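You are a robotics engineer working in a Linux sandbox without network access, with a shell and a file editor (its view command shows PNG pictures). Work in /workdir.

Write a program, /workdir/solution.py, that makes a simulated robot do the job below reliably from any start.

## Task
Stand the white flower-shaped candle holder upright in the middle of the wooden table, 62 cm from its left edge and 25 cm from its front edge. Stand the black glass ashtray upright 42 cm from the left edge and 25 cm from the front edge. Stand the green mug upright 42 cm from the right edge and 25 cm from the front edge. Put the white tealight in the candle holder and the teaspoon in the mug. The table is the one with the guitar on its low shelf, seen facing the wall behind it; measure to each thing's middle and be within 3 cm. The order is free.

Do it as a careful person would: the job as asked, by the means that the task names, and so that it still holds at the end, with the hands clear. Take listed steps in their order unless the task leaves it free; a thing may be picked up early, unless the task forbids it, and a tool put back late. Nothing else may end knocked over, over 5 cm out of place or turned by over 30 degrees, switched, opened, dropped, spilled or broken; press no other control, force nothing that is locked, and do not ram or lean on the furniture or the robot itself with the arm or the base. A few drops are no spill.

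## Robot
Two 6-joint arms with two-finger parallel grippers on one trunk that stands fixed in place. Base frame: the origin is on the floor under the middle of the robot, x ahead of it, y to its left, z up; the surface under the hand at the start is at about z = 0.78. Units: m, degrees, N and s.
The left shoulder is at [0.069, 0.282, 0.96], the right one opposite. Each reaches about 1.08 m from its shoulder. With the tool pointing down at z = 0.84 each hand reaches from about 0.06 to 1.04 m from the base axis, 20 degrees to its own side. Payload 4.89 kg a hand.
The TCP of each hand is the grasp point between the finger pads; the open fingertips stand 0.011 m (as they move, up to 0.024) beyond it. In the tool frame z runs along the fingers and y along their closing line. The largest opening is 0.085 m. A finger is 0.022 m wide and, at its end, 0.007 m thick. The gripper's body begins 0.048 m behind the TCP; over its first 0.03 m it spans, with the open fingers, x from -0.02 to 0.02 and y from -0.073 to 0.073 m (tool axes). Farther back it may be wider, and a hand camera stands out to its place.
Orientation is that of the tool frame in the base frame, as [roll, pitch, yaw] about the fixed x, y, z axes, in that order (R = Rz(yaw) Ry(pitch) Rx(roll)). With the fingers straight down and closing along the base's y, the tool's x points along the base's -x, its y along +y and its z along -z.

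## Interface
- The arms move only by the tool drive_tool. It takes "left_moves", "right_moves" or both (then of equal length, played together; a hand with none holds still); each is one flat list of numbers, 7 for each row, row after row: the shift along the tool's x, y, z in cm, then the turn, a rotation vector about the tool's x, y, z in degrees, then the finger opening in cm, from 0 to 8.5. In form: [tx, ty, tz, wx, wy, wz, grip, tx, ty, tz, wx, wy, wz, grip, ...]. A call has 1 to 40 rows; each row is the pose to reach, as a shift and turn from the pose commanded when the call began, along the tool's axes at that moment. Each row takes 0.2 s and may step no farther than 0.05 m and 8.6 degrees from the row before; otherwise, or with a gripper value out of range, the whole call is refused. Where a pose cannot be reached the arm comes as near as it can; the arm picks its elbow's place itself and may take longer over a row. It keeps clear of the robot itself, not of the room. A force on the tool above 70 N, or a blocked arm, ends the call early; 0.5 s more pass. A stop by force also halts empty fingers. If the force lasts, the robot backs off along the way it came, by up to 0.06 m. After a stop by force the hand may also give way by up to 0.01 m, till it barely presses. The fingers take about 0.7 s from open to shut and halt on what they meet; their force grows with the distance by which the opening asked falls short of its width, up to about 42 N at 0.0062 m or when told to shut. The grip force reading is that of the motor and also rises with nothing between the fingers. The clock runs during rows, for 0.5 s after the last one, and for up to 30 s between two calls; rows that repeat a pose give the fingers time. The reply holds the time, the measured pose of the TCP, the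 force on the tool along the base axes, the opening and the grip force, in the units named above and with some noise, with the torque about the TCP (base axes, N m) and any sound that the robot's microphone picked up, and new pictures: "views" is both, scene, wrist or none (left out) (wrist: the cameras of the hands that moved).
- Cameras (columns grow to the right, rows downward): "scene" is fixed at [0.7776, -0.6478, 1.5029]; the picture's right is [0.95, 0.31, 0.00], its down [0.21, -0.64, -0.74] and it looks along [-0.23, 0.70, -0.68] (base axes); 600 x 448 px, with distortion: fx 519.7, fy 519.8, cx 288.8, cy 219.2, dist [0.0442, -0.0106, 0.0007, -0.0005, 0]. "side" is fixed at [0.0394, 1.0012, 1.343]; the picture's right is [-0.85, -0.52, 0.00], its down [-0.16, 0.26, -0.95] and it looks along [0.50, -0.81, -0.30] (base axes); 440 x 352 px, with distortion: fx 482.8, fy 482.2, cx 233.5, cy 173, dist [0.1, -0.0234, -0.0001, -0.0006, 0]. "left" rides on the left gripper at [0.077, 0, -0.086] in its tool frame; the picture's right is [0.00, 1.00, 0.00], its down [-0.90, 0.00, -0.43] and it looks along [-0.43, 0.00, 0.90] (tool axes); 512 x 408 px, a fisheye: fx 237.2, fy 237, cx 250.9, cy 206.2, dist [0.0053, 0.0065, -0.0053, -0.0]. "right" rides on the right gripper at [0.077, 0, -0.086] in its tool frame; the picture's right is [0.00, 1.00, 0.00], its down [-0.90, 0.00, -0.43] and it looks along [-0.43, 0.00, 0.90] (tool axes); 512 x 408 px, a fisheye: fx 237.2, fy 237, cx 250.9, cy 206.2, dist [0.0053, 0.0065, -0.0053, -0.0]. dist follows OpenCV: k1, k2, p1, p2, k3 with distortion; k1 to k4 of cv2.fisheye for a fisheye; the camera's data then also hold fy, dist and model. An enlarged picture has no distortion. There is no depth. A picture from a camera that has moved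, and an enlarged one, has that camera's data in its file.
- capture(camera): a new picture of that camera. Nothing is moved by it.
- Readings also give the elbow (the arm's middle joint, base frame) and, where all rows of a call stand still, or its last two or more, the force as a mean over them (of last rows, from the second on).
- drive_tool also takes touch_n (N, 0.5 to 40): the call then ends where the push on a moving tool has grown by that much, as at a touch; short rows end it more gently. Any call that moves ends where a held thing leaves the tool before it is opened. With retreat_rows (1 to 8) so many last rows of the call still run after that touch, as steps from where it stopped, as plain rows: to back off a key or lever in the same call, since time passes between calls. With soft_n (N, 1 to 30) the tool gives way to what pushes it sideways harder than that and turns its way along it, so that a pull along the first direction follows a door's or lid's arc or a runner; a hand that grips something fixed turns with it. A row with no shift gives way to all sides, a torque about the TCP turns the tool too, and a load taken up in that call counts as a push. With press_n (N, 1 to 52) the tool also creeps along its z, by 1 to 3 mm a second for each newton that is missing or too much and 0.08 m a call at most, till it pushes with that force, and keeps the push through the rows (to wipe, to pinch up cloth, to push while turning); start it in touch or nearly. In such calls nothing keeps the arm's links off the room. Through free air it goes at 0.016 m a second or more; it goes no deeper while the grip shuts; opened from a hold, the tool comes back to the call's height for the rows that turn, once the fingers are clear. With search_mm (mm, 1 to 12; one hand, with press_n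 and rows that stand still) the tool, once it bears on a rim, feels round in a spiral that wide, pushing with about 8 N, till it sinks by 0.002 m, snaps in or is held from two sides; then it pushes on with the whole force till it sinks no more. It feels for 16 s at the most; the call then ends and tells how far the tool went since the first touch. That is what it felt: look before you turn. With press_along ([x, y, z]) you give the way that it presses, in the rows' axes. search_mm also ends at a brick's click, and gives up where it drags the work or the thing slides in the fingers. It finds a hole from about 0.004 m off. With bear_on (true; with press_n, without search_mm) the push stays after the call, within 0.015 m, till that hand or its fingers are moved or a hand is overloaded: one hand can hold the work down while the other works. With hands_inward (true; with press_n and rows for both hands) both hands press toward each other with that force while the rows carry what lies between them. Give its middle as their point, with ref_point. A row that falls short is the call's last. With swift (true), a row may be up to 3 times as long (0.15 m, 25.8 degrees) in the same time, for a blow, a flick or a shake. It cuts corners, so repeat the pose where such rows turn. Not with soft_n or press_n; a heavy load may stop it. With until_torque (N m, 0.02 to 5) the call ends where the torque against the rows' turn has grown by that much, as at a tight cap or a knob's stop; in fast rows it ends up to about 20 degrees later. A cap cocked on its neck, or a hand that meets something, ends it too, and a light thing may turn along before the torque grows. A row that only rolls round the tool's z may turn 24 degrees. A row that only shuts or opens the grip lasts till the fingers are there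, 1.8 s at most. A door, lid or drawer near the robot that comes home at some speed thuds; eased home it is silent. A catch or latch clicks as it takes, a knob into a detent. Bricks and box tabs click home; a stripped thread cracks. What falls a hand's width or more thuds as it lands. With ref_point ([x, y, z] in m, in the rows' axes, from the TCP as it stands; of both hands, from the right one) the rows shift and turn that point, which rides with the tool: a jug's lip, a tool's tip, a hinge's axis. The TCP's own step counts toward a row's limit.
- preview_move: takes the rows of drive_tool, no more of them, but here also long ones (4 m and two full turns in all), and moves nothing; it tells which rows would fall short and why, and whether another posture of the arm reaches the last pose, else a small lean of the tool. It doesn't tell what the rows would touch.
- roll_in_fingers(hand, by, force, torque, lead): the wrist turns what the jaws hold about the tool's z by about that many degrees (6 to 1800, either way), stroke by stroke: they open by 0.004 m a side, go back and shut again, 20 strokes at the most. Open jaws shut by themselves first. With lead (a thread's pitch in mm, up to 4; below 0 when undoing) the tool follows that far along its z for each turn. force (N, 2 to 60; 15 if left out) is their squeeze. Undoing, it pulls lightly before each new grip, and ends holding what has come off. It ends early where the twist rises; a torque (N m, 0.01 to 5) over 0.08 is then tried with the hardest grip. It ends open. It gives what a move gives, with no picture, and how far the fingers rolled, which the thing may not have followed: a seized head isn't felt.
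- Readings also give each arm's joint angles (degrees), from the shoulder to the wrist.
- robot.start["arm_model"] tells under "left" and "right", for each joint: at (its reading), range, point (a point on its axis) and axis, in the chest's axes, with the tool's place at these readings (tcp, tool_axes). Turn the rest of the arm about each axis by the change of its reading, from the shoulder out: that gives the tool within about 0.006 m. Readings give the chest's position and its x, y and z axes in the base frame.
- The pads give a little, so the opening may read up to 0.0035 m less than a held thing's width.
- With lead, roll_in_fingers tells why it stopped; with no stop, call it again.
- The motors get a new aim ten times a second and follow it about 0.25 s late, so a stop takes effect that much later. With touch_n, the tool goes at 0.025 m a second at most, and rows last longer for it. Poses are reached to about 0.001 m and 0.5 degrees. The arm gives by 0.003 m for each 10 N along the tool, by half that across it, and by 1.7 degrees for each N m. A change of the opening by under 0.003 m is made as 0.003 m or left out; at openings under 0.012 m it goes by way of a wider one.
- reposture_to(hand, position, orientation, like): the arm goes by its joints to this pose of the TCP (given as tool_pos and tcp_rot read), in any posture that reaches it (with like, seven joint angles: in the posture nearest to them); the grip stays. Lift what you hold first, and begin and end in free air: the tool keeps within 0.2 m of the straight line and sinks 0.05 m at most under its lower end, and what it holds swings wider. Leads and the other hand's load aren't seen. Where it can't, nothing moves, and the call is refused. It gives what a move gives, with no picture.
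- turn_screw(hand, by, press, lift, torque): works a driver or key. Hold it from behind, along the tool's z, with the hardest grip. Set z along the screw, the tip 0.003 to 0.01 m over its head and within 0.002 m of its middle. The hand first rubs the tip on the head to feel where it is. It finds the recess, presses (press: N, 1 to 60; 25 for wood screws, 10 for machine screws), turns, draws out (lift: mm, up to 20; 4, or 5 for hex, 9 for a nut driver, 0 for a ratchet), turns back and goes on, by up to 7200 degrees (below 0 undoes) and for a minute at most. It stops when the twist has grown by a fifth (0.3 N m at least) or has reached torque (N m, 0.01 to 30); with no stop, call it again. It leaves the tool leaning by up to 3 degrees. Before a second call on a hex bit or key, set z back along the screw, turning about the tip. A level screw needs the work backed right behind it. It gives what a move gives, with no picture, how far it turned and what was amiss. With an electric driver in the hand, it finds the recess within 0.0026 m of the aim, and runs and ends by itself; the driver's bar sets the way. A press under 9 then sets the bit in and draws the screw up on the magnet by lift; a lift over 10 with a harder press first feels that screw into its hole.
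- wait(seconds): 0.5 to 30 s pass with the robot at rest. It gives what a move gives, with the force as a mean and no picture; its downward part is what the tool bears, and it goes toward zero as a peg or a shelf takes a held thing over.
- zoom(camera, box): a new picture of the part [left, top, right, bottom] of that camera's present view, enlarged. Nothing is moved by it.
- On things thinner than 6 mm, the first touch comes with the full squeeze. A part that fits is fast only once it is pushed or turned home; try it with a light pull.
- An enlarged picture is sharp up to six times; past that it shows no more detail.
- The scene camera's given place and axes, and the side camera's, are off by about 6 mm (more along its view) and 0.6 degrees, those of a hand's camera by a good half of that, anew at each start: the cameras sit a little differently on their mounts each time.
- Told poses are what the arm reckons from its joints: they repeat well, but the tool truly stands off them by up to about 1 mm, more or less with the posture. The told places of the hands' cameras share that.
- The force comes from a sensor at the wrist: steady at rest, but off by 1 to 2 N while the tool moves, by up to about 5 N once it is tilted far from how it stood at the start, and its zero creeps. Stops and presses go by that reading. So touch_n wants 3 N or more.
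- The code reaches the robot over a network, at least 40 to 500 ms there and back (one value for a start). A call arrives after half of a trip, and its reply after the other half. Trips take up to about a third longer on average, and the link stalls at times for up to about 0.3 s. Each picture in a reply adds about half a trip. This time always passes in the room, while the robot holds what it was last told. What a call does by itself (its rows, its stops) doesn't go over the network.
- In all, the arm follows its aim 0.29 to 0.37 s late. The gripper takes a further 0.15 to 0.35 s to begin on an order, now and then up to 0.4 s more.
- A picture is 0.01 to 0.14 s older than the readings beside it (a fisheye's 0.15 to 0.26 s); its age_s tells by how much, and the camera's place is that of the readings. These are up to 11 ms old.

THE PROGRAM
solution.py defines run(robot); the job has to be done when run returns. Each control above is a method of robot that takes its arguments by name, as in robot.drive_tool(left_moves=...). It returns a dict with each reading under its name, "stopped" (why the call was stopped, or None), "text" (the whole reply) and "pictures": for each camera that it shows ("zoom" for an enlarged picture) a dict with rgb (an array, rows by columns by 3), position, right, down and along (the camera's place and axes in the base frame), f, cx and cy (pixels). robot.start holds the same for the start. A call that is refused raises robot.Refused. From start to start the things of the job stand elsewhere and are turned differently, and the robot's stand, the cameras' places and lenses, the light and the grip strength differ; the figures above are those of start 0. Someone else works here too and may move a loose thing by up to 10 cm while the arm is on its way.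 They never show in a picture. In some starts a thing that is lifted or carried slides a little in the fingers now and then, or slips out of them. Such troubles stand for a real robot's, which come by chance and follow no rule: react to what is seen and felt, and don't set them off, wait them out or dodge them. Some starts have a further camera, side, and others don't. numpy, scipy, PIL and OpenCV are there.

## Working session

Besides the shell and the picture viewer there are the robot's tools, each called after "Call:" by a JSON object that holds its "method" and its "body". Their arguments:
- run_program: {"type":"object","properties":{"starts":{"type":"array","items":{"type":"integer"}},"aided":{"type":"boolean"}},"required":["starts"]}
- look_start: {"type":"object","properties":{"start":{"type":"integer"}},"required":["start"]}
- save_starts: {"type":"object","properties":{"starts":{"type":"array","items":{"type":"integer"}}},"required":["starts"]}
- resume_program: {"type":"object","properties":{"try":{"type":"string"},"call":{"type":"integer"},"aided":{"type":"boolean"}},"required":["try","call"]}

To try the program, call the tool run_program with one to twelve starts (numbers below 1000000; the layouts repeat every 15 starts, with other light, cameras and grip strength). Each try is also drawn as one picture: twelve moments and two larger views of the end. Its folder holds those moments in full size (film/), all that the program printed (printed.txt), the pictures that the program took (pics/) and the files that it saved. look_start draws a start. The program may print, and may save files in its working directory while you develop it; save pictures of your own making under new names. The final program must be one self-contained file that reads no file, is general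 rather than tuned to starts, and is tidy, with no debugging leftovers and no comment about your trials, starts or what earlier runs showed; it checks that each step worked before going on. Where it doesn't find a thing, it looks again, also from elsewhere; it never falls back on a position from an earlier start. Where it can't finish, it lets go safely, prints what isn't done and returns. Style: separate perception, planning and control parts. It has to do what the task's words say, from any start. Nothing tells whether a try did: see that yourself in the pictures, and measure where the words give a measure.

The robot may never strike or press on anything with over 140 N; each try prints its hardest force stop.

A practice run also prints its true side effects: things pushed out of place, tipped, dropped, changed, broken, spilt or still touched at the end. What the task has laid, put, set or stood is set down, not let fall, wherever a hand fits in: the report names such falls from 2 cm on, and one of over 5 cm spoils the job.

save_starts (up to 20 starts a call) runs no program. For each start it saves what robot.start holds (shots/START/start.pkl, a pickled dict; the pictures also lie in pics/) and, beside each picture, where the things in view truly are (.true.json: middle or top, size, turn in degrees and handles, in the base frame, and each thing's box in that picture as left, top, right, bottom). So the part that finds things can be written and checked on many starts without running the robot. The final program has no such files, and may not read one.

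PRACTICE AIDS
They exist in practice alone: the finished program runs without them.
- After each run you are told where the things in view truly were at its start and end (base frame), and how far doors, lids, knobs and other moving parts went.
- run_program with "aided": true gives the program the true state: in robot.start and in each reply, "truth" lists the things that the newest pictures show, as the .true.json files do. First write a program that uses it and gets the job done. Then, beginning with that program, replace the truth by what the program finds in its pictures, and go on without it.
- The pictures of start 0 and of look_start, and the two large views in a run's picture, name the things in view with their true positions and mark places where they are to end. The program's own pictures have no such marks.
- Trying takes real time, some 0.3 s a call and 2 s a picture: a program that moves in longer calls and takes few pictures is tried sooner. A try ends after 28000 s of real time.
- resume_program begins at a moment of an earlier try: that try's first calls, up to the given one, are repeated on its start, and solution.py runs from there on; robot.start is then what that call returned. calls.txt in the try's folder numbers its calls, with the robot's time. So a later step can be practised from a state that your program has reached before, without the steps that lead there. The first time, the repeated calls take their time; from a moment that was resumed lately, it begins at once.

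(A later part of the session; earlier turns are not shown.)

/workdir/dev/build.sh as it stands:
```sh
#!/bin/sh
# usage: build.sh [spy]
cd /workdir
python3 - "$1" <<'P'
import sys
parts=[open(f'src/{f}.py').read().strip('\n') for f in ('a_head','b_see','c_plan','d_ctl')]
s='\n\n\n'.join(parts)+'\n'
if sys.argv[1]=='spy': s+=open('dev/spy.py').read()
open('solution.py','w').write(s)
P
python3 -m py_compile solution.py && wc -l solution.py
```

Call:
{"method": "run_program", "body": {"starts": [1005,1006,1007,1008,1009,1010,1011,1012,1013,1014,1015,1016]}}

```text
start 1005: the program ran to its end; ended at 229 s after 122 calls; force stops 0; side effects: none; picture: runs/016_start1005/film.png
truly, at the start (base frame, m): tealight holder middle [0.551, 0.185, 0.805], turned -86.0 degrees; guitar table top [0.74, -0.05, 0.78], turned -90.0 degrees; glass ashtray middle [0.831, 0.261, 0.802], turned -152.0 degrees; mug middle [0.653, -0.26, 0.827], turned -90.0 degrees; unlit tealight middle [0.735, 0.044, 0.787], turned -110.0 degrees; teaspoon middle [0.613, -0.125, 0.787], turned -7.0 degrees
truly, at the end (base frame, m): tealight holder middle [0.739, -0.052, 0.805], turned -88.0 degrees; guitar table top [0.74, -0.05, 0.78], turned -90.0 degrees; glass ashtray middle [0.739, 0.15, 0.802], turned -151.0 degrees; mug middle [0.739, -0.256, 0.827], turned -91.0 degrees; unlit tealight middle [0.74, -0.051, 0.837], turned -109.0 degrees; teaspoon middle [0.731, -0.223, 0.848], turned -61.0 degrees
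truly, parts that move: capo jaw turns from 0 (shut) to 28 (open) degrees: -0 at the start, -0 to -0 on the way, -0 at the end
Trouble with the candle holder: it is no longer before the fingers.
The table is laid.

start 1006: the program ran to its end; ended at 254 s after 134 calls; force stops 0; side effects: none; picture: runs/016_start1006/film.png
truly, at the start (base frame, m): tealight holder middle [0.547, 0.073, 0.805], turned -135.0 degrees; guitar table top [0.74, -0.05, 0.78], turned -90.0 degrees; glass ashtray middle [0.829, 0.152, 0.802], turned -147.0 degrees; mug middle [0.656, -0.342, 0.827], turned -90.0 degrees; unlit tealight middle [0.68, -0.147, 0.787], turned 30.0 degrees; teaspoon middle [0.555, -0.144, 0.787], turned 5.0 degrees; polishing cloth middle [0.632, -0.552, 0.781], its own corners [[0.512, -0.448, 0.781], [0.525, -0.665, 0.781], [0.745, -0.652, 0.781], [0.732, -0.435, 0.782]], 100% lying open; guitar slide middle [0.9, -0.38, 0.81], turned -90.0 degrees
truly, at the end (base frame, m): tealight holder middle [0.739, -0.05, 0.805], turned -136.0 degrees; guitar table top [0.74, -0.05, 0.78], turned -90.0 degrees; glass ashtray middle [0.74, 0.147, 0.802], turned -149.0 degrees; mug middle [0.738, -0.259, 0.827], turned -91.0 degrees; unlit tealight middle [0.739, -0.051, 0.837], turned 30.0 degrees; teaspoon middle [0.729, -0.226, 0.849], turned -62.0 degrees
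truly, parts that move: capo jaw turns from 0 (shut) to 28 (open) degrees: -0 at the start, -0 to -0 on the way, -0 at the end
The table is laid.

start 1007: the program ran to its end; ended at 211 s after 112 calls; force stops 0; side effects: none; picture: runs/016_start1007/film.png
truly, at the start (base frame, m): tealight holder middle [0.657, 0.014, 0.805], turned 139.0 degrees; guitar table top [0.74, -0.05, 0.78], turned -90.0 degrees; glass ashtray middle [0.705, 0.412, 0.802], turned -129.0 degrees; mug middle [0.632, -0.207, 0.827], turned -90.0 degrees; unlit tealight middle [0.621, 0.286, 0.787], turned -123.0 degrees; teaspoon middle [0.575, -0.097, 0.787], turned 160.0 degrees
truly, at the end (base frame, m): tealight holder middle [0.743, -0.043, 0.805], turned 128.0 degrees; guitar table top [0.74, -0.05, 0.78], turned -90.0 degrees; glass ashtray middle [0.741, 0.147, 0.802], turned -131.0 degrees; mug middle [0.738, -0.259, 0.827], turned -92.0 degrees; unlit tealight middle [0.743, -0.041, 0.837], turned -108.0 degrees; teaspoon middle [0.756, -0.247, 0.849], turned 166.0 degrees
truly, parts that move: capo jaw turns from 0 (shut) to 28 (open) degrees: -0 at the start, -0 to -0 on the way, -0 at the end
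Trouble with the candle holder: it slipped out of the left hand.
The table is laid.

start 1008: the program ran to its end; ended at 397 s after 201 calls; force stops 0; side effects: none; picture: runs/016_start1008/film.png
truly, at the start (base frame, m): tealight holder middle [0.645, 0.447, 0.805], turned 11.0 degrees; guitar table top [0.79, -0.1, 0.78], turned -90.0 degrees; glass ashtray middle [0.78, 0.407, 0.802], turned -3.0 degrees; mug middle [0.657, -0.172, 0.827], turned -90.0 degrees; unlit tealight middle [0.821, 0.011, 0.787], turned 161.0 degrees; teaspoon middle [0.605, 0.089, 0.787], turned 141.0 degrees
truly, at the end (base frame, m): tealight holder middle [0.786, -0.102, 0.805], turned -32.0 degrees; guitar table top [0.79, -0.1, 0.78], turned -90.0 degrees; glass ashtray middle [0.789, 0.098, 0.802], turned 0.0 degrees; mug middle [0.782, -0.308, 0.827], turned -94.0 degrees; unlit tealight middle [0.787, -0.099, 0.837], turned 161.0 degrees; teaspoon middle [0.798, -0.292, 0.848], turned 163.0 degrees
truly, parts that move: capo jaw turns from 0 (shut) to 28 (open) degrees: -0 at the start, -0 to -0 on the way, -0 at the end
Trouble with the teaspoon: it slipped out of the right hand.
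Trouble with the teaspoon: it slipped out of the right hand.
Trouble with the candle holder: it slipped out of the left hand.
The table is laid.

start 1009: the program ran to its end; ended at 239 s after 131 calls; force stops 0; side effects: none; picture: runs/016_start1009/film.png
truly, at the start (base frame, m): tealight holder middle [0.876, 0.151, 0.805], turned -113.0 degrees; guitar table top [0.84, -0.1, 0.78], turned -90.0 degrees; glass ashtray middle [0.823, 0.333, 0.802], turned 146.0 degrees; mug middle [0.683, -0.326, 0.827], turned -90.0 degrees; unlit tealight middle [0.863, -0.009, 0.787], turned -22.0 degrees; teaspoon middle [0.71, -0.162, 0.787], turned -92.0 degrees; polishing cloth middle [0.732, -0.602, 0.781], its own corners [[0.612, -0.498, 0.781], [0.625, -0.715, 0.781], [0.845, -0.702, 0.781], [0.832, -0.485, 0.782]], 100% lying open
truly, at the end (base frame, m): tealight holder middle [0.834, -0.106, 0.805], turned -142.0 degrees; guitar table top [0.84, -0.1, 0.78], turned -90.0 degrees; glass ashtray middle [0.839, 0.098, 0.802], turned 144.0 degrees; mug middle [0.838, -0.306, 0.827], turned -91.0 degrees; unlit tealight middle [0.835, -0.106, 0.837], turned -52.0 degrees; teaspoon middle [0.831, -0.273, 0.848], turned -80.0 degrees
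truly, parts that move: capo jaw turns from 0 (shut) to 28 (open) degrees: -0 at the start, -0 to -0 on the way, -0 at the end
Trouble with the teaspoon: it is no longer before the fingers.
The table is laid.

start 1010: the program ran to its end; ended at 299 s after 147 calls; force stops 0; side effects: none; picture: runs/016_start1010/film.png
truly, at the start (base frame, m): tealight holder middle [0.827, 0.162, 0.805], turned 179.0 degrees; guitar table top [0.79, -0.1, 0.78], turned -90.0 degrees; glass ashtray middle [0.917, 0.468, 0.802], turned 10.0 degrees; mug middle [0.674, 0.191, 0.827], turned -90.0 degrees; unlit tealight middle [0.775, 0.37, 0.787], turned 5.0 degrees; teaspoon middle [0.799, -0.024, 0.787], turned 174.0 degrees
truly, at the end (base frame, m): tealight holder middle [0.788, -0.098, 0.805], turned 171.0 degrees; guitar table top [0.79, -0.1, 0.78], turned -90.0 degrees; glass ashtray middle [0.789, 0.101, 0.802], turned 8.0 degrees; mug middle [0.783, -0.307, 0.827], turned -99.0 degrees; unlit tealight middle [0.79, -0.098, 0.837], turned -5.0 degrees; teaspoon middle [0.801, -0.292, 0.848], turned 164.0 degrees
truly, parts that move: capo jaw turns from 0 (shut) to 28 (open) degrees: -0 at the start, -0 to -0 on the way, -0 at the end
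Trouble with the tealight: it slipped out of the left hand.
The table is laid.

start 1011: the program ran to its end; ended at 379 s after 149 calls; force stops 0; side effects: none; picture: runs/016_start1011/film.png
truly, at the start (base frame, m): tealight holder middle [0.724, 0.284, 0.805], turned -154.0 degrees; guitar table top [0.84, -0.05, 0.78], turned -90.0 degrees; glass ashtray middle [0.719, 0.49, 0.802], turned 79.0 degrees; mug middle [0.722, -0.251, 0.827], turned -90.0 degrees; unlit tealight middle [0.741, 0.082, 0.787], turned 60.0 degrees; teaspoon middle [0.618, 0.186, 0.787], turned -86.0 degrees
truly, at the end (base frame, m): tealight holder middle [0.837, -0.051, 0.805], turned -123.0 degrees; guitar table top [0.84, -0.05, 0.78], turned -90.0 degrees; glass ashtray middle [0.839, 0.147, 0.802], turned 79.0 degrees; mug middle [0.838, -0.258, 0.827], turned -91.0 degrees; unlit tealight middle [0.839, -0.049, 0.837], turned 60.0 degrees; teaspoon middle [0.833, -0.226, 0.848], turned -76.0 degrees
truly, parts that move: capo jaw turns from 0 (shut) to 28 (open) degrees: -0 at the start, -0 to -0 on the way, -0 at the end
Trouble with the teaspoon: it is no longer before the fingers.
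The table is laid.

start 1012: the program ran to its end; ended at 243 s after 116 calls; force stops 0; side effects: none; picture: runs/016_start1012/film.png
truly, at the start (base frame, m): tealight holder middle [0.814, 0.311, 0.805], turned -17.0 degrees; guitar table top [0.74, -0.1, 0.78], turned -90.0 degrees; glass ashtray middle [0.79, 0.465, 0.802], turned 115.0 degrees; mug middle [0.595, -0.23, 0.827], turned -90.0 degrees; unlit tealight middle [0.515, 0.161, 0.787], turned 71.0 degrees; teaspoon middle [0.569, 0.005, 0.787], turned -11.0 degrees
truly, at the end (base frame, m): tealight holder middle [0.735, -0.102, 0.805], turned -63.0 degrees; guitar table top [0.74, -0.1, 0.78], turned -90.0 degrees; glass ashtray middle [0.737, 0.099, 0.802], turned 115.0 degrees; mug middle [0.733, -0.306, 0.827], turned -92.0 degrees; unlit tealight middle [0.737, -0.102, 0.837], turned 71.0 degrees; teaspoon middle [0.726, -0.274, 0.847], turned -62.0 degrees
truly, parts that move: capo jaw turns from 0 (shut) to 28 (open) degrees: -0 at the start, -0 to -0 on the way, -0 at the end
The table is laid.

start 1013: the program ran to its end; ended at 399 s after 176 calls; force stops 0; side effects: none; picture: runs/016_start1013/film.png
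truly, at the start (base frame, m): tealight holder middle [0.691, 0.323, 0.805], turned -125.0 degrees; guitar table top [0.84, 0.0, 0.78], turned -90.0 degrees; glass ashtray middle [0.896, 0.378, 0.802], turned -21.0 degrees; mug middle [0.734, -0.188, 0.827], turned -90.0 degrees; unlit tealight middle [0.792, 0.385, 0.787], turned -16.0 degrees; teaspoon middle [0.604, 0.186, 0.787], turned -91.0 degrees
truly, at the end (base frame, m): tealight holder middle [0.839, 0.0, 0.805], turned -141.0 degrees; guitar table top [0.84, 0.0, 0.78], turned -90.0 degrees; glass ashtray middle [0.84, 0.201, 0.802], turned -21.0 degrees; mug middle [0.836, -0.205, 0.827], turned -93.0 degrees; unlit tealight middle [0.84, 0.0, 0.837], turned -14.0 degrees; teaspoon middle [0.828, -0.172, 0.848], turned -62.0 degrees
truly, parts that move: capo jaw turns from 0 (shut) to 28 (open) degrees: -0 at the start, -0 to -0 on the way, -0 at the end
Trouble with the teaspoon: it slipped out of the right hand.
Trouble with the tealight: the fingers shut to 0 mm, which is no hold on it.
The table is laid.

start 1014: the program ran to its end; ended at 325 s after 144 calls; force stops 0; side effects: none; picture: runs/016_start1014/film.png
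truly, at the start (base frame, m): tealight holder middle [0.739, 0.23, 0.805], turned 180.0 degrees; guitar table top [0.79, 0.0, 0.78], turned -90.0 degrees; glass ashtray middle [0.768, 0.452, 0.802], turned 146.0 degrees; mug middle [0.611, -0.047, 0.827], turned -90.0 degrees; unlit tealight middle [0.708, -0.021, 0.787], turned 178.0 degrees; teaspoon middle [0.775, -0.082, 0.787], turned -172.0 degrees
truly, at the end (base frame, m): tealight holder middle [0.789, -0.002, 0.805], turned -166.0 degrees; guitar table top [0.79, 0.0, 0.78], turned -90.0 degrees; glass ashtray middle [0.79, 0.196, 0.802], turned 145.0 degrees; mug middle [0.786, -0.209, 0.827], turned -94.0 degrees; unlit tealight middle [0.79, -0.001, 0.837], turned -152.0 degrees; teaspoon middle [0.803, -0.196, 0.848], turned 165.0 degrees
truly, parts that move: capo jaw turns from 0 (shut) to 28 (open) degrees: -0 at the start, -0 to -0 on the way, -0 at the end
Trouble with the ashtray: it is no longer before the fingers.
The table is laid.

start 1015: the program ran to its end; ended at 314 s after 161 calls; force stops 0; side effects: none; picture: runs/016_start1015/film.png
truly, at the start (base frame, m): tealight holder middle [0.796, 0.226, 0.805], turned -158.0 degrees; guitar table top [0.84, -0.05, 0.78], turned -90.0 degrees; glass ashtray middle [0.666, 0.428, 0.802], turned -82.0 degrees; mug middle [0.676, -0.028, 0.827], turned -90.0 degrees; unlit tealight middle [0.62, 0.255, 0.787], turned -102.0 degrees; teaspoon middle [0.791, -0.139, 0.787], turned 173.0 degrees
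truly, at the end (base frame, m): tealight holder middle [0.839, -0.047, 0.805], turned -157.0 degrees; guitar table top [0.84, -0.05, 0.78], turned -90.0 degrees; glass ashtray middle [0.839, 0.151, 0.802], turned -75.0 degrees; mug middle [0.834, -0.255, 0.827], turned -94.0 degrees; unlit tealight middle [0.84, -0.044, 0.837], turned -102.0 degrees; teaspoon middle [0.841, -0.222, 0.848], turned -123.0 degrees
truly, parts that move: capo jaw turns from 0 (shut) to 28 (open) degrees: -0 at the start, -0 to -0 on the way, -0 at the end
Trouble with the teaspoon: it slipped out of the right hand.
The table is laid.

start 1016: the program ran to its end; ended at 202 s after 110 calls; force stops 0; side effects: none; picture: runs/016_start1016/film.png
truly, at the start (base frame, m): tealight holder middle [0.724, 0.085, 0.805], turned -14.0 degrees; guitar table top [0.74, -0.1, 0.78], turned -90.0 degrees; glass ashtray middle [0.683, 0.357, 0.802], turned -124.0 degrees; mug middle [0.54, -0.188, 0.827], turned -90.0 degrees; unlit tealight middle [0.701, -0.199, 0.787], turned -176.0 degrees; teaspoon middle [0.565, -0.028, 0.787], turned -5.0 degrees; polishing cloth middle [0.632, -0.602, 0.781], its own corners [[0.512, -0.497, 0.781], [0.526, -0.715, 0.781], [0.745, -0.702, 0.781], [0.732, -0.485, 0.782]], 100% lying open; guitar slide middle [0.9, -0.43, 0.81], turned -90.0 degrees
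truly, at the end (base frame, m): tealight holder middle [0.738, -0.096, 0.805], turned -15.0 degrees; guitar table top [0.74, -0.1, 0.78], turned -90.0 degrees; glass ashtray middle [0.739, 0.1, 0.802], turned -125.0 degrees; mug middle [0.734, -0.305, 0.827], turned -95.0 degrees; unlit tealight middle [0.739, -0.099, 0.837], turned -176.0 degrees; teaspoon middle [0.726, -0.274, 0.848], turned -60.0 degrees
truly, parts that move: capo jaw turns from 0 (shut) to 28 (open) degrees: -0 at the start, -0 to -0 on the way, -0 at the end
The table is laid.
```

```bash
cd /workdir && ls runs/016_start1008 runs/016_start1008/film; cat runs/016_start1008/calls.txt | cut -c1-220 | sed -n 20,100p; cat /tmp/r1.txt
```

```text
runs/016_start1008:
calls.txt
film
film.png
pics
printed.txt
solution.py

runs/016_start1008/film:
00_0s.png
01_30s.png
02_50s.png
03_74s.png
04_114s.png
05_137s.png
06_174s.png
07_205s.png
08_241s.png
09_290s.png
10_339s.png
11_397s.png
20 40.8 s drive_tool
21 42.3 s drive_tool
22 44.3 s drive_tool
23 47.2 s drive_tool
24 49.8 s drive_tool
25 50.0 s capture
26 50.2 s capture
27 51.1 s zoom
28 62.1 s drive_tool
29 65.9 s drive_tool
30 66.0 s capture
31 68.0 s drive_tool
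32 68.1 s capture
33 70.7 s drive_tool
34 72.5 s drive_tool
35 73.8 s drive_tool
36 75.0 s drive_tool
37 76.5 s drive_tool
38 78.1 s drive_tool
39 79.1 s drive_tool
40 80.4 s drive_tool
41 82.4 s drive_tool
42 86.5 s drive_tool
43 89.1 s drive_tool
44 89.2 s capture
45 89.4 s capture
46 90.3 s zoom
47 114.4 s drive_tool
48 117.7 s drive_tool
49 117.8 s capture
50 119.8 s drive_tool
51 120.0 s capture
52 122.8 s drive_tool
53 124.5 s drive_tool
54 125.7 s drive_tool
55 126.9 s drive_tool
56 128.4 s drive_tool
57 130.0 s drive_tool
58 132.7 s drive_tool
59 133.9 s drive_tool
60 137.1 s drive_tool
61 138.8 s drive_tool
62 140.8 s drive_tool
63 144.4 s drive_tool
64 146.6 s drive_tool
65 146.8 s capture
66 146.9 s capture
67 147.9 s zoom
68 155.2 s drive_tool
69 158.6 s drive_tool
70 158.7 s capture
71 160.7 s drive_tool
72 160.8 s capture
73 163.4 s drive_tool
74 165.3 s drive_tool
75 166.5 s drive_tool
76 167.6 s drive_tool
77 169.0 s drive_tool
78 170.6 s drive_tool
79 174.1 s drive_tool
80 175.1 s drive_tool
81 176.5 s drive_tool
82 178.5 s drive_tool
83 181.6 s drive_tool
84 184.2 s drive_tool
85 184.3 s capture
86 184.5 s capture
87 185.3 s zoom
88 185.6 s zoom
89 189.3 s drive_tool
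90 192.4 s drive_tool
91 192.6 s capture
92 194.6 s drive_tool
93 194.7 s capture
94 197.5 s drive_tool
95 199.3 s drive_tool
96 200.5 s drive_tool
97 201.7 s drive_tool
98 203.1 s drive_tool
99 205.4 s drive_tool
100 208.4 s drive_tool
0 0 ok 21s candl:l0.7 teali:r0.0 mug:r0.8 ashtr:l0.0 teasp:r0.7 
1 1 ok 12s mug:r0.0 teasp:r1.6 candl:l1.0 ashtr:l0.0 teali:r0.0 
2 2 ok 13s mug:r0.0 teasp:r0.9 candl:l0.8 teali:r0.1 ashtr:l0.0 
3 3 ok 31s *teasp:r0.5 ashtr:l0.0 mug:r0.0 teasp:r0.8 *teali:r0.0 candl:r0.9 teali:r1.0 
4 4 ok 49s mug:r0.0 teasp:r0.6 candl:l0.9 *teali:l0.0 ashtr:l0.0 *teali:l0.0 teali:r0.1 
5 5 ok 19s mug:r0.0 teasp:r2.1 candl:l0.7 ashtr:l0.0 teali:r0.2 
6 6 ok 8s candl:l0.8 ashtr:l0.0 teali:r0.9 mug:r0.0 teasp:r0.6 
7 7 ok 12s mug:r0.1 candl:l0.9 teali:r0.1 ashtr:l0.0 teasp:r0.9 
8 8 ok 63s *teasp:l0.4 candl:l0.5 ashtr:l0.0 mug:r0.0 teali:r1.1 teasp:r0.9 
9 9 ok 13s mug:l2.7 teasp:r0.9 candl:l0.7 ashtr:l0.0 teali:l0.6 
10 10 ok 22s mug:r0.5 candl:l0.8 teali:l2.2 ashtr:l0.0 teasp:r0.6 
11 11 ok 41s *teasp:r2.0 ashtr:l0.0 mug:r0.0 teasp:r0.4 candl:l1.2 teali:l0.2 
12 12 ok 18s ashtr:l0.0 mug:r0.1 teasp:r0.6 candl:l1.4 teali:l2.2 
13 13 ok 22s ashtr:l0.0 mug:r0.0 teasp:r1.8 *teali:r0.6 candl:l1.8 teali:r1.0 
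14 14 ok 13s mug:r0.0 teasp:r0.5 candl:l1.0 teali:r0.1 ashtr:l0.0 
15 0 ok 12s mug:r0.0 teasp:r0.9 candl:l0.7 teali:l0.1 ashtr:l0.0 
16 1 ok 13s mug:r0.3 teasp:r0.7 candl:l0.7 teali:r0.1 ashtr:l0.0 
17 2 ok 14s candl:l0.7 ashtr:l0.0 teali:r0.4 mug:r0.9 teasp:r0.5 
18 3 ok 13s candl:l1.3 ashtr:l0.0 teali:r0.0 mug:r0.1 teasp:r0.8 
19 4 ok 30s mug:r0.0 teasp:r0.8 candl:l0.7 ashtr:l0.0 *teali:l0.0 teali:r0.0 
20 5 ok 27s *teasp:r0.9 mug:r0.0 candl:l1.0 ashtr:l0.0 teali:r0.2 teasp:r0.5 
21 6 ok 51s *teasp:l0.7 mug:r0.0 teasp:r0.6 candl:l0.8 ashtr:l0.0 teali:l2.2 
22 7 ok 4s mug:r0.2 teasp:r0.8 candl:l0.8 ashtr:l0.0 teali:l0.0 
23 8 ok 22s *teasp:l0.4 mug:r0.0 teasp:r0.5 candl:l0.8 teali:l0.7 ashtr:l0.0 
24 9 ok 40s *teasp:l0.8 mug:r0.0 teasp:r0.5 candl:l0.9 ashtr:l0.0 teali:l0.2 
25 10 ok 43s *teasp:r0.8 candl:r0.8 ashtr:l0.0 mug:r0.2 teasp:r0.7 *teali:l0.0 teali:r0.2 
26 11 ok 17s candl:r1.9 ashtr:l0.0 mug:r0.0 teali:r2.4 teasp:r1.4 
27 12 ok 19s candl:l0.7 mug:r0.0 teali:l2.4 ashtr:l0.0 teasp:r0.6 
28 13 ok 36s *teasp:r0.8 mug:r2.0 candl:l0.9 teali:l0.3 ashtr:l0.0 teasp:r0.9 
29 14 ok 18s mug:r0.3 teasp:r2.1 candl:l0.9 teali:l1.1 ashtr:l0.0 
30 0 ok 32s *teasp:l0.8 mug:r0.0 teasp:r0.2 candl:l0.7 teali:l0.2 ashtr:l0.0 
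31 1 ok 4s candl:l0.7 mug:r0.1 teali:l0.1 ashtr:l0.0 teasp:r0.6 
32 2 ok 13s mug:r0.0 candl:l1.1 teali:r0.1 ashtr:l0.0 teasp:r0.6 
33 3 ok 15s candl:r0.7 mug:r0.0 teali:l1.0 ashtr:l0.0 teasp:r0.5 
34 4 ok 20s mug:r1.1 teasp:r0.9 candl:l0.7 ashtr:l0.0 *teali:l0.0 teali:r0.0 
35 5 ok 2s mug:r0.0 teasp:r0.8 candl:l1.0 ashtr:l0.1 teali:r0.4 
36 6 ok 9s mug:r0.0 teasp:r1.7 candl:l0.9 ashtr:l0.0 teali:r0.2 
37 7 ok 23s *teasp:l0.0 ashtr:l0.0 mug:r0.6 teasp:r0.4 *teali:l0.0 candl:l1.8 teali:r0.1 
38 8 ok 12s mug:r0.0 teasp:r0.8 candl:l0.7 ashtr:l0.0 teali:l0.8 
39 9 ok 40s *teasp:l1.3 candl:l0.9 ashtr:l0.0 mug:r0.0 teali:r0.0 teasp:r0.9 
40 10 ok 69s *teasp:l0.5 mug:r0.0 teasp:r0.4 candl:l0.8 ashtr:l0.1 *teali:l0.0 teali:r0.2 
41 11 ok 11s mug:r0.8 teasp:r2.0 candl:l0.8 ashtr:l0.0 teali:l0.3 
42 12 ok 54s *teasp:l0.9 candl:l0.9 mug:r0.0 teali:r2.2 teasp:r0.6 ashtr:l0.0 
43 13 ok 11s candl:r0.7 mug:r0.0 teali:r0.1 teasp:r1.9 ashtr:l0.0 
44 14 ok 11s *teasp:r0.0 candl:r0.7 mug:r0.0 teali:r0.8 ashtr:l0.1 teasp:r0.5 
45 0 ok 8s mug:r0.0 teasp:r0.5 candl:l1.4 teali:r0.1 ashtr:l0.0 
46 1 ok 26s *teasp:r0.4 mug:r0.0 teasp:r0.2 candl:l0.7 teali:l0.1 ashtr:l0.0 
47 2 ok 12s mug:r0.2 teasp:r0.5 candl:l0.8 ashtr:l0.0 teali:r2.3 
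48 3 ok 15s mug:r0.0 teasp:r0.7 ashtr:l0.0 *teali:r0.4 candl:l1.3 teali:r0.5 
49 4 ok 31s mug:r0.0 teasp:r0.9 candl:l1.1 *teali:l0.0 teali:r1.5 ashtr:l0.0 
50 5 ok 42s *teasp:r0.4 candl:l0.8 ashtr:l0.0 mug:r0.8 teali:r0.2 teasp:r0.7 
51 6 ok 38s *teasp:l0.7 mug:r0.8 teasp:r0.6 *teali:r0.0 candl:l0.8 ashtr:l0.0 teali:r2.2 
52 7 ok 35s *teasp:r0.4 candl:l0.7 ashtr:l0.0 teali:r1.5 mug:r0.1 teasp:r0.4 
53 8 ok 42s *teasp:r0.0 mug:r0.3 candl:l0.7 teali:l0.8 ashtr:l0.4 teasp:r0.9 
54 9 ok 4s ashtr:l0.0 mug:r0.0 teasp:r0.8 candl:l1.0 teali:l0.1 
55 10 ok 8s mug:r0.0 teasp:r1.3 candl:l0.8 ashtr:l0.0 teali:r0.6 
56 11 ok 14s candl:r0.7 mug:r0.0 teasp:r1.6 ashtr:l0.0 teali:l0.2 
57 12 ok 16s mug:r0.0 teasp:r1.0 candl:l0.7 ashtr:l0.0 teali:r0.2 
58 13 ok 13s mug:r0.1 teasp:r0.8 candl:l2.1 teali:l0.4 ashtr:l0.0 
59 14 ok 31s candl:l1.4 ashtr:l0.0 mug:r0.4 teali:l1.1 teasp:r2.1 
```

View /workdir/runs/016_start1008/film.png

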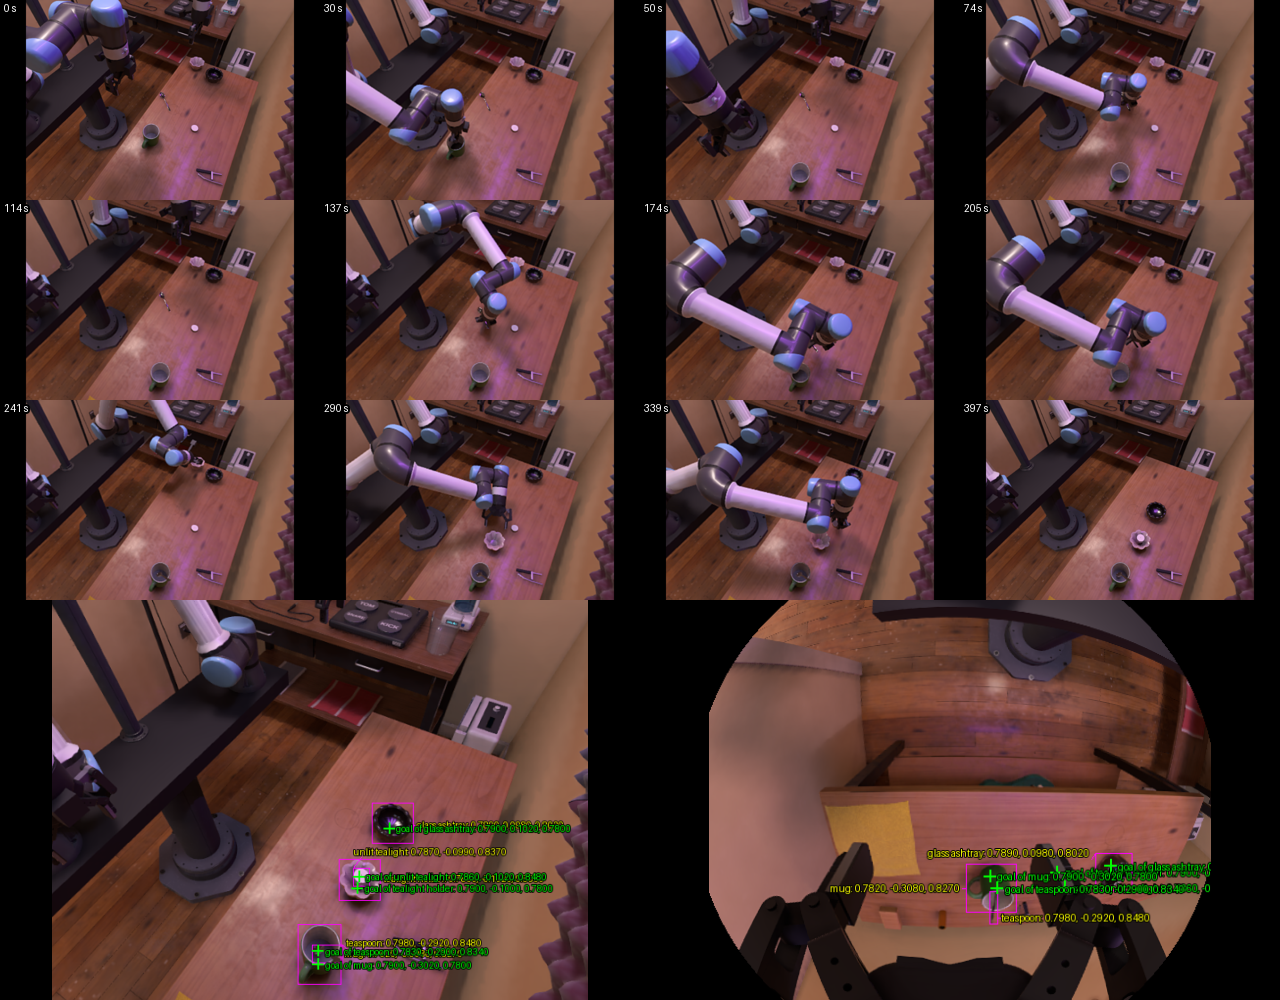

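```bash
cd /workdir && dev/build.sh spy
```

```text
1631 solution.py
```

Call:
{"method": "run_program", "body": {"starts": [1007,1008,1010,1013,1015,2017,3018,4019,5020,6021,7022,8023], "aided": true}}

```text
start 1007: the program ran to its end; ended at 271 s after 147 calls; force stops 0; side effects: none; picture: runs/017_start1007/film.png
truly, at the start (base frame, m): tealight holder middle [0.657, 0.014, 0.805], turned 139.0 degrees; guitar table top [0.74, -0.05, 0.78], turned -90.0 degrees; glass ashtray middle [0.705, 0.412, 0.802], turned -129.0 degrees; mug middle [0.632, -0.207, 0.827], turned -90.0 degrees; unlit tealight middle [0.621, 0.286, 0.787], turned -123.0 degrees; teaspoon middle [0.575, -0.097, 0.787], turned 160.0 degrees
truly, at the end (base frame, m): tealight holder middle [0.741, -0.054, 0.805], turned 141.0 degrees; guitar table top [0.74, -0.05, 0.78], turned -90.0 degrees; glass ashtray middle [0.741, 0.147, 0.802], turned -130.0 degrees; mug middle [0.738, -0.259, 0.827], turned -93.0 degrees; unlit tealight middle [0.743, -0.052, 0.837], turned -123.0 degrees; teaspoon middle [0.752, -0.242, 0.847], turned 147.0 degrees
truly, parts that move: capo jaw turns from 0 (shut) to 28 (open) degrees: -0 at the start, -0 to -0 on the way, -0 at the end
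[3s c6] > candle holder left [ 0.74 -0.05] cost 0.7
[44s c24] > ashtray left [0.74 0.15] cost 0.0
[83s c44] > mug right [ 0.74 -0.25] cost 0.0
[115s c62] > tealight left in cost 0.2
[158s c84] > teaspoon right in cost 0.2
[166s c87]   MOVED teaspoon [0.575, -0.097, 0.787] [0.618, -0.032, 0.787] 18
[166s c89] Trouble with the teaspoon: it is no longer before the fingers.
[167s c89]   MOVED teaspoon [0.619, -0.03, 0.787] [0.632, -0.015, 0.787] 13
[175s c97] > teaspoon left [0.6  0.04] cost 2.3
[217s c119] > teaspoon right in cost 0.4
[271s c148] The table is laid.

start 1008: the program ran to its end; ended at 343 s after 171 calls; force stops 0; side effects: none; picture: runs/017_start1008/film.png
truly, at the start (base frame, m): tealight holder middle [0.645, 0.447, 0.805], turned 11.0 degrees; guitar table top [0.79, -0.1, 0.78], turned -90.0 degrees; glass ashtray middle [0.78, 0.407, 0.802], turned -3.0 degrees; mug middle [0.657, -0.172, 0.827], turned -90.0 degrees; unlit tealight middle [0.821, 0.011, 0.787], turned 161.0 degrees; teaspoon middle [0.605, 0.089, 0.787], turned 141.0 degrees
truly, at the end (base frame, m): tealight holder middle [0.784, -0.105, 0.805], turned -33.0 degrees; guitar table top [0.79, -0.1, 0.78], turned -90.0 degrees; glass ashtray middle [0.789, 0.098, 0.802], turned -1.0 degrees; mug middle [0.782, -0.308, 0.827], turned -93.0 degrees; unlit tealight middle [0.786, -0.103, 0.837], turned 161.0 degrees; teaspoon middle [0.796, -0.292, 0.847], turned 146.0 degrees
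truly, parts that move: capo jaw turns from 0 (shut) to 28 (open) degrees: -0 at the start, -0 to -0 on the way, -0 at the end
[3s c6] > mug right [ 0.79 -0.3 ] cost 0.0
[43s c24] > teaspoon right in cost 0.2
[59s c27]   MOVED teaspoon [0.605, 0.089, 0.787] [0.656, 0.137, 0.787] 18
[59s c28]   MOVED teaspoon [0.656, 0.137, 0.787] [0.67, 0.149, 0.787] 9
[59s c29] Trouble with the teaspoon: it is no longer before the fingers.
[69s c36] > teaspoon right in cost 0.2
[96s c48]   STOP ['attempt', 'carry'] stopped in row 5 (right hand): the held thing left the tool; the comma
[97s c49] Trouble with the teaspoon: it slipped out of the right hand.
[108s c56] > teaspoon left [0.65 0.05] cost 0.0
[161s c77] > teaspoon right in cost 0.3
[213s c104] > candle holder left [ 0.79 -0.1 ] cost 1.2
[262s c126] > tealight right in cost 0.0
[302s c150] > ashtray left [0.79 0.1 ] cost 0.0
[343s c172] The table is laid.

start 1010: the program ran to its end; ended at 254 s after 122 calls; force stops 0; side effects: none; picture: runs/017_start1010/film.png
truly, at the start (base frame, m): tealight holder middle [0.827, 0.162, 0.805], turned 179.0 degrees; guitar table top [0.79, -0.1, 0.78], turned -90.0 degrees; glass ashtray middle [0.917, 0.468, 0.802], turned 10.0 degrees; mug middle [0.674, 0.191, 0.827], turned -90.0 degrees; unlit tealight middle [0.775, 0.37, 0.787], turned 5.0 degrees; teaspoon middle [0.799, -0.024, 0.787], turned 174.0 degrees
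truly, at the end (base frame, m): tealight holder middle [0.787, -0.101, 0.805], turned 169.0 degrees; guitar table top [0.79, -0.1, 0.78], turned -90.0 degrees; glass ashtray middle [0.787, 0.103, 0.802], turned 6.0 degrees; mug middle [0.783, -0.305, 0.827], turned -94.0 degrees; unlit tealight middle [0.789, -0.099, 0.837], turned 5.0 degrees; teaspoon middle [0.803, -0.292, 0.849], turned 163.0 degrees
truly, parts that move: capo jaw turns from 0 (shut) to 28 (open) degrees: -0 at the start, -0 to -0 on the way, -0 at the end
[4s c7] > mug right [ 0.79 -0.3 ] cost 0.1
[56s c27] > teaspoon right in cost 1.3
[110s c54] > candle holder left [ 0.79 -0.1 ] cost 0.7
[143s c65]   STOP ['lower_to', 'feel'] stopped in row 15 (left hand): the held thing left the tool; the comma
[145s c66] Trouble with the candle holder: it slipped out of the left hand.
[157s c76] > tealight left in cost 0.9
[206s c100] > ashtray left [0.79 0.1 ] cost 0.0
[254s c123] The table is laid.

start 1013: the program ran to its end; ended at 310 s after 135 calls; force stops 0; side effects: none; picture: runs/017_start1013/film.png
truly, at the start (base frame, m): tealight holder middle [0.691, 0.323, 0.805], turned -125.0 degrees; guitar table top [0.84, 0.0, 0.78], turned -90.0 degrees; glass ashtray middle [0.896, 0.378, 0.802], turned -21.0 degrees; mug middle [0.734, -0.188, 0.827], turned -90.0 degrees; unlit tealight middle [0.792, 0.385, 0.787], turned -16.0 degrees; teaspoon middle [0.604, 0.186, 0.787], turned -91.0 degrees
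truly, at the end (base frame, m): tealight holder middle [0.84, 0.001, 0.805], turned -141.0 degrees; guitar table top [0.84, 0.0, 0.78], turned -90.0 degrees; glass ashtray middle [0.84, 0.2, 0.802], turned -20.0 degrees; mug middle [0.837, -0.205, 0.827], turned -92.0 degrees; unlit tealight middle [0.84, 0.004, 0.837], turned -17.0 degrees; teaspoon middle [0.827, -0.169, 0.85], turned -61.0 degrees
truly, parts that move: capo jaw turns from 0 (shut) to 28 (open) degrees: -0 at the start, -0 to -0 on the way, -0 at the end
[4s c6] > teaspoon left [0.7  0.15] cost 0.7
[74s c27] > mug right [ 0.84 -0.2 ] cost 0.0
[113s c45] > teaspoon right in cost 0.7
[174s c71] > candle holder left [0.84 0.  ] cost 0.9
[220s c91] > ashtray left [0.84 0.2 ] cost 0.0
[256s c111] > tealight left in cost 1.6
[310s c136] The table is laid.

start 1015: the program ran to its end; ended at 275 s after 137 calls; force stops 0; side effects: none; picture: runs/017_start1015/film.png
truly, at the start (base frame, m): tealight holder middle [0.796, 0.226, 0.805], turned -158.0 degrees; guitar table top [0.84, -0.05, 0.78], turned -90.0 degrees; glass ashtray middle [0.666, 0.428, 0.802], turned -82.0 degrees; mug middle [0.676, -0.028, 0.827], turned -90.0 degrees; unlit tealight middle [0.62, 0.255, 0.787], turned -102.0 degrees; teaspoon middle [0.791, -0.139, 0.787], turned 173.0 degrees
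truly, at the end (base frame, m): tealight holder middle [0.84, -0.047, 0.805], turned -157.0 degrees; guitar table top [0.84, -0.05, 0.78], turned -90.0 degrees; glass ashtray middle [0.84, 0.152, 0.802], turned -81.0 degrees; mug middle [0.836, -0.255, 0.827], turned -93.0 degrees; unlit tealight middle [0.84, -0.045, 0.837], turned -102.0 degrees; teaspoon middle [0.84, -0.224, 0.847], turned -138.0 degrees
truly, parts that move: capo jaw turns from 0 (shut) to 28 (open) degrees: -0 at the start, -0 to -0 on the way, -0 at the end
[4s c7] > teaspoon right [ 0.7 -0.2] cost 0.7
[54s c29] > mug right [ 0.84 -0.25] cost 0.1
[69s c30]   MOVED mug [0.676, -0.028, 0.827] [0.721, -0.066, 0.827] 0
[71s c32]   MOVED mug [0.722, -0.067, 0.827] [0.74, -0.081, 0.827] 0
[99s c51] > candle holder left [ 0.84 -0.05] cost 0.7
[142s c69] > ashtray left [0.84 0.15] cost 0.0
[178s c87] > tealight right in cost 0.4
[222s c109] > teaspoon right in cost 0.9
[275s c138] The table is laid.

start 2017: the program ran to its end; ended at 408 s after 192 calls; force stops 0; side effects: none; picture: runs/017_start2017/film.png
truly, at the start (base frame, m): tealight holder middle [0.814, 0.311, 0.805], turned -17.0 degrees; guitar table top [0.74, -0.1, 0.78], turned -90.0 degrees; glass ashtray middle [0.79, 0.465, 0.802], turned 115.0 degrees; mug middle [0.595, -0.23, 0.827], turned -90.0 degrees; unlit tealight middle [0.515, 0.161, 0.787], turned 71.0 degrees; teaspoon middle [0.569, 0.005, 0.787], turned -11.0 degrees
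truly, at the end (base frame, m): tealight holder middle [0.737, -0.103, 0.805], turned -64.0 degrees; guitar table top [0.74, -0.1, 0.78], turned -90.0 degrees; glass ashtray middle [0.737, 0.098, 0.802], turned 108.0 degrees; mug middle [0.736, -0.306, 0.827], turned -92.0 degrees; unlit tealight middle [0.738, -0.102, 0.837], turned 82.0 degrees; teaspoon middle [0.73, -0.274, 0.848], turned -62.0 degrees
truly, parts that move: capo jaw turns from 0 (shut) to 28 (open) degrees: -0 at the start, -0 to -0 on the way, -0 at the end
[4s c6] > mug right [ 0.74 -0.3 ] cost 0.0
[44s c24] > teaspoon right in cost 0.9
[62s c27]   MOVED teaspoon [0.569, 0.005, 0.787] [0.571, -0.066, 0.787] 18
[62s c28]   MOVED teaspoon [0.571, -0.066, 0.787] [0.572, -0.083, 0.787] 7
[62s c29] Trouble with the teaspoon: it is no longer before the fingers.
[75s c36] > teaspoon right in cost 1.1
[103s c47]   STOP ['carry', 'go'] stopped in row 4 (right hand): the held thing left the tool; the comma
[104s c48] Trouble with the teaspoon: it slipped out of the right hand.
[118s c55] > teaspoon left [ 0.6  -0.01] cost 0.4
[169s c76] > teaspoon right in cost 0.4
[228s c103] > candle holder left [ 0.74 -0.1 ] cost 1.3
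[277s c123] > tealight right in cost 0.2
[305s c135]   STOP ['attempt', 'carry'] stopped in row 16 (right hand): the held thing left the tool; the comm
[306s c136] Trouble with the tealight: it slipped out of the right hand.
[317s c145] > tealight right in cost 0.2
[363s c170] > ashtray left [0.74 0.1 ] cost 0.0
[408s c193] The table is laid.

start 3018: the program ran to its end; ended at 299 s after 138 calls; force stops 0; side effects: none; picture: runs/017_start3018/film.png
truly, at the start (base frame, m): tealight holder middle [0.645, 0.447, 0.805], turned 11.0 degrees; guitar table top [0.79, -0.1, 0.78], turned -90.0 degrees; glass ashtray middle [0.78, 0.407, 0.802], turned -3.0 degrees; mug middle [0.657, -0.172, 0.827], turned -90.0 degrees; unlit tealight middle [0.821, 0.011, 0.787], turned 161.0 degrees; teaspoon middle [0.605, 0.089, 0.787], turned 141.0 degrees
truly, at the end (base frame, m): tealight holder middle [0.786, -0.103, 0.805], turned -33.0 degrees; guitar table top [0.79, -0.1, 0.78], turned -90.0 degrees; glass ashtray middle [0.788, 0.099, 0.802], turned -2.0 degrees; mug middle [0.784, -0.306, 0.827], turned -94.0 degrees; unlit tealight middle [0.787, -0.102, 0.837], turned 161.0 degrees; teaspoon middle [0.801, -0.293, 0.848], turned 165.0 degrees
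truly, parts that move: capo jaw turns from 0 (shut) to 28 (open) degrees: -0 at the start, -0 to -0 on the way, -0 at the end
[4s c6] > mug right [ 0.79 -0.3 ] cost 0.0
[48s c24] > teaspoon right in cost 0.2
[80s c36]   STOP ['attempt', 'carry'] stopped in row 13 (right hand): the held thing left the tool; the comm
[82s c37] Trouble with the teaspoon: it slipped out of the right hand.
[92s c45] > teaspoon right in cost 0.2
[150s c71] > candle holder left [ 0.79 -0.1 ] cost 1.2
[204s c92] > tealight right in cost 0.1
[249s c117] > ashtray left [0.79 0.1 ] cost 0.0
[298s c139] The table is laid.

start 4019: the program ran to its end; ended at 276 s after 158 calls; force stops 0; side effects: none; picture: runs/017_start4019/film.png
truly, at the start (base frame, m): tealight holder middle [0.645, 0.024, 0.805], turned 89.0 degrees; guitar table top [0.79, -0.1, 0.78], turned -90.0 degrees; glass ashtray middle [0.887, 0.448, 0.802], turned -170.0 degrees; mug middle [0.595, -0.314, 0.827], turned -90.0 degrees; unlit tealight middle [0.79, 0.219, 0.787], turned -20.0 degrees; teaspoon middle [0.82, -0.018, 0.787], turned -171.0 degrees
truly, at the end (base frame, m): tealight holder middle [0.791, -0.101, 0.805], turned 90.0 degrees; guitar table top [0.79, -0.1, 0.78], turned -90.0 degrees; glass ashtray middle [0.79, 0.1, 0.802], turned -173.0 degrees; mug middle [0.788, -0.306, 0.827], turned -92.0 degrees; unlit tealight middle [0.793, -0.098, 0.837], turned -19.0 degrees; teaspoon middle [0.802, -0.28, 0.848], turned -147.0 degrees
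truly, parts that move: capo jaw turns from 0 (shut) to 28 (open) degrees: -0 at the start, -0 to -0 on the way, -0 at the end
[3s c6] > mug right [ 0.79 -0.3 ] cost 0.0
[35s c26] > teaspoon right in cost 1.7
[49s c31]   MOVED teaspoon [0.82, -0.018, 0.787] [0.89, -0.037, 0.787] 18
[54s c36] Trouble with the teaspoon: the fingers shut to 0 mm, which is no hold on it.
[64s c45] > teaspoon right [ 0.65 -0.19] cost 1.3
[114s c66] > teaspoon right in cost 0.3
[160s c93] > candle holder left [ 0.79 -0.1 ] cost 0.7
[198s c113] > tealight left in cost 1.0
[237s c137] > ashtray left [0.79 0.1 ] cost 0.0
[276s c159] The table is laid.

start 5020: the program ran to its end; ended at 295 s after 144 calls; force stops 0; side effects: none; picture: runs/017_start5020/film.png
truly, at the start (base frame, m): tealight holder middle [0.796, 0.226, 0.805], turned -158.0 degrees; guitar table top [0.84, -0.05, 0.78], turned -90.0 degrees; glass ashtray middle [0.666, 0.428, 0.802], turned -82.0 degrees; mug middle [0.676, -0.028, 0.827], turned -90.0 degrees; unlit tealight middle [0.62, 0.255, 0.787], turned -102.0 degrees; teaspoon middle [0.791, -0.139, 0.787], turned 173.0 degrees
truly, at the end (base frame, m): tealight holder middle [0.838, -0.051, 0.805], turned -151.0 degrees; guitar table top [0.84, -0.05, 0.78], turned -90.0 degrees; glass ashtray middle [0.837, 0.148, 0.802], turned -79.0 degrees; mug middle [0.831, -0.258, 0.827], turned -94.0 degrees; unlit tealight middle [0.838, -0.048, 0.837], turned -103.0 degrees; teaspoon middle [0.829, -0.225, 0.848], turned -76.0 degrees
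truly, parts that move: capo jaw turns from 0 (shut) to 28 (open) degrees: -0 at the start, -0 to -0 on the way, -0 at the end
[4s c7] > teaspoon right [ 0.69 -0.2 ] cost 1.1
[58s c28] > mug right [ 0.84 -0.25] cost 0.0
[96s c46] > candle holder left [ 0.84 -0.05] cost 0.7
[108s c49]   MOVED candle holder [0.796, 0.226, 0.805] [0.85, 0.284, 0.805] 0
[108s c51] Trouble with the candle holder: it is no longer before the fingers.
[119s c58] > candle holder left [ 0.84 -0.05] cost 0.7
[163s c76] > ashtray left [0.84 0.15] cost 0.0
[198s c94] > tealight right in cost 0.2
[240s c116] > teaspoon right in cost 0.5
[295s c145] The table is laid.

start 6021: the program ran to its end; ended at 333 s after 155 calls; force stops 0; side effects: none; picture: runs/017_start6021/film.png
truly, at the start (base frame, m): tealight holder middle [0.724, 0.284, 0.805], turned -154.0 degrees; guitar table top [0.84, -0.05, 0.78], turned -90.0 degrees; glass ashtray middle [0.719, 0.49, 0.802], turned 79.0 degrees; mug middle [0.722, -0.251, 0.827], turned -90.0 degrees; unlit tealight middle [0.741, 0.082, 0.787], turned 60.0 degrees; teaspoon middle [0.618, 0.186, 0.787], turned -86.0 degrees
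truly, at the end (base frame, m): tealight holder middle [0.839, -0.047, 0.805], turned -139.0 degrees; guitar table top [0.84, -0.05, 0.78], turned -90.0 degrees; glass ashtray middle [0.84, 0.153, 0.802], turned 78.0 degrees; mug middle [0.837, -0.254, 0.827], turned -92.0 degrees; unlit tealight middle [0.84, -0.044, 0.837], turned 60.0 degrees; teaspoon middle [0.846, -0.22, 0.849], turned -117.0 degrees
truly, parts that move: capo jaw turns from 0 (shut) to 28 (open) degrees: -0 at the start, -0 to -0 on the way, -0 at the end
[3s c6] > teaspoon left [0.7  0.04] cost 1.1
[52s c17]   STOP ['carry', 'go'] stopped in row 4 (left hand): the held thing left the tool; the comman
[52s c18] Trouble with the teaspoon: it slipped out of the left hand.
[62s c25] > teaspoon left [ 0.7  -0.14] cost 1.1
[131s c47] > candle holder left [ 0.84 -0.05] cost 0.9
[177s c65] > ashtray left [0.84 0.15] cost 0.0
[213s c83] > mug right [ 0.84 -0.25] cost 0.0
[243s c103] > teaspoon right in cost 0.9
[289s c130] > tealight right in cost 0.2
[332s c156] The table is laid.

start 7022: the program ran to its end; ended at 259 s after 113 calls; force stops 0; side effects: none; picture: runs/017_start7022/film.png
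truly, at the start (base frame, m): tealight holder middle [0.657, 0.014, 0.805], turned 140.0 degrees; guitar table top [0.74, -0.05, 0.78], turned -90.0 degrees; glass ashtray middle [0.705, 0.412, 0.802], turned -129.0 degrees; mug middle [0.632, -0.207, 0.827], turned -90.0 degrees; unlit tealight middle [0.621, 0.286, 0.787], turned -123.0 degrees; teaspoon middle [0.575, -0.097, 0.787], turned 160.0 degrees
truly, at the end (base frame, m): tealight holder middle [0.741, -0.051, 0.805], turned 140.0 degrees; guitar table top [0.74, -0.05, 0.78], turned -90.0 degrees; glass ashtray middle [0.738, 0.151, 0.802], turned -127.0 degrees; mug middle [0.734, -0.257, 0.827], turned -97.0 degrees; unlit tealight middle [0.741, -0.05, 0.837], turned -123.0 degrees; teaspoon middle [0.751, -0.245, 0.848], turned 164.0 degrees
truly, parts that move: capo jaw turns from 0 (shut) to 28 (open) degrees: -0 at the start, -0 to -0 on the way, -0 at the end
[4s c6] > candle holder right [ 0.74 -0.05] cost 0.7
[53s c24] > ashtray left [0.74 0.15] cost 0.0
[96s c42] > mug right [ 0.74 -0.25] cost 0.0
[107s c43]   MOVED mug [0.632, -0.207, 0.827] [0.574, -0.194, 0.827] 0
[107s c44]   MOVED mug [0.574, -0.194, 0.827] [0.557, -0.191, 0.827] 0
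[140s c62] > tealight left in cost 0.2
[192s c84] > teaspoon right in cost 0.2
[258s c114] The table is laid.

start 8023: the program ran to its end; ended at 211 s after 111 calls; force stops 0; side effects: none; picture: runs/017_start8023/film.png
truly, at the start (base frame, m): tealight holder middle [0.603, 0.178, 0.805], turned 98.0 degrees; guitar table top [0.79, -0.05, 0.78], turned -90.0 degrees; glass ashtray middle [0.882, 0.312, 0.802], turned 18.0 degrees; mug middle [0.729, -0.171, 0.827], turned -90.0 degrees; unlit tealight middle [0.656, -0.002, 0.787], turned -131.0 degrees; teaspoon middle [0.634, -0.163, 0.787], turned -111.0 degrees
truly, at the end (base frame, m): tealight holder middle [0.792, -0.049, 0.805], turned 96.0 degrees; glass ashtray middle [0.791, 0.149, 0.802], turned 18.0 degrees; mug middle [0.789, -0.257, 0.827], turned -91.0 degrees; unlit tealight middle [0.791, -0.047, 0.837], turned -131.0 degrees; teaspoon middle [0.8, -0.227, 0.848], turned -137.0 degrees
truly, parts that move: capo jaw turns from 0 (shut) to 28 (open) degrees: -0 at the start, -0 to -0 on the way, -0 at the end
[3s c6] > candle holder left [ 0.79 -0.05] cost 0.7
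[51s c24] > ashtray left [0.79 0.15] cost 0.0
[86s c42] > mug right [ 0.79 -0.25] cost 0.0
[118s c60] > tealight right in cost 0.1
[159s c82] > teaspoon right in cost 0.5
[211s c112] The table is laid.
```

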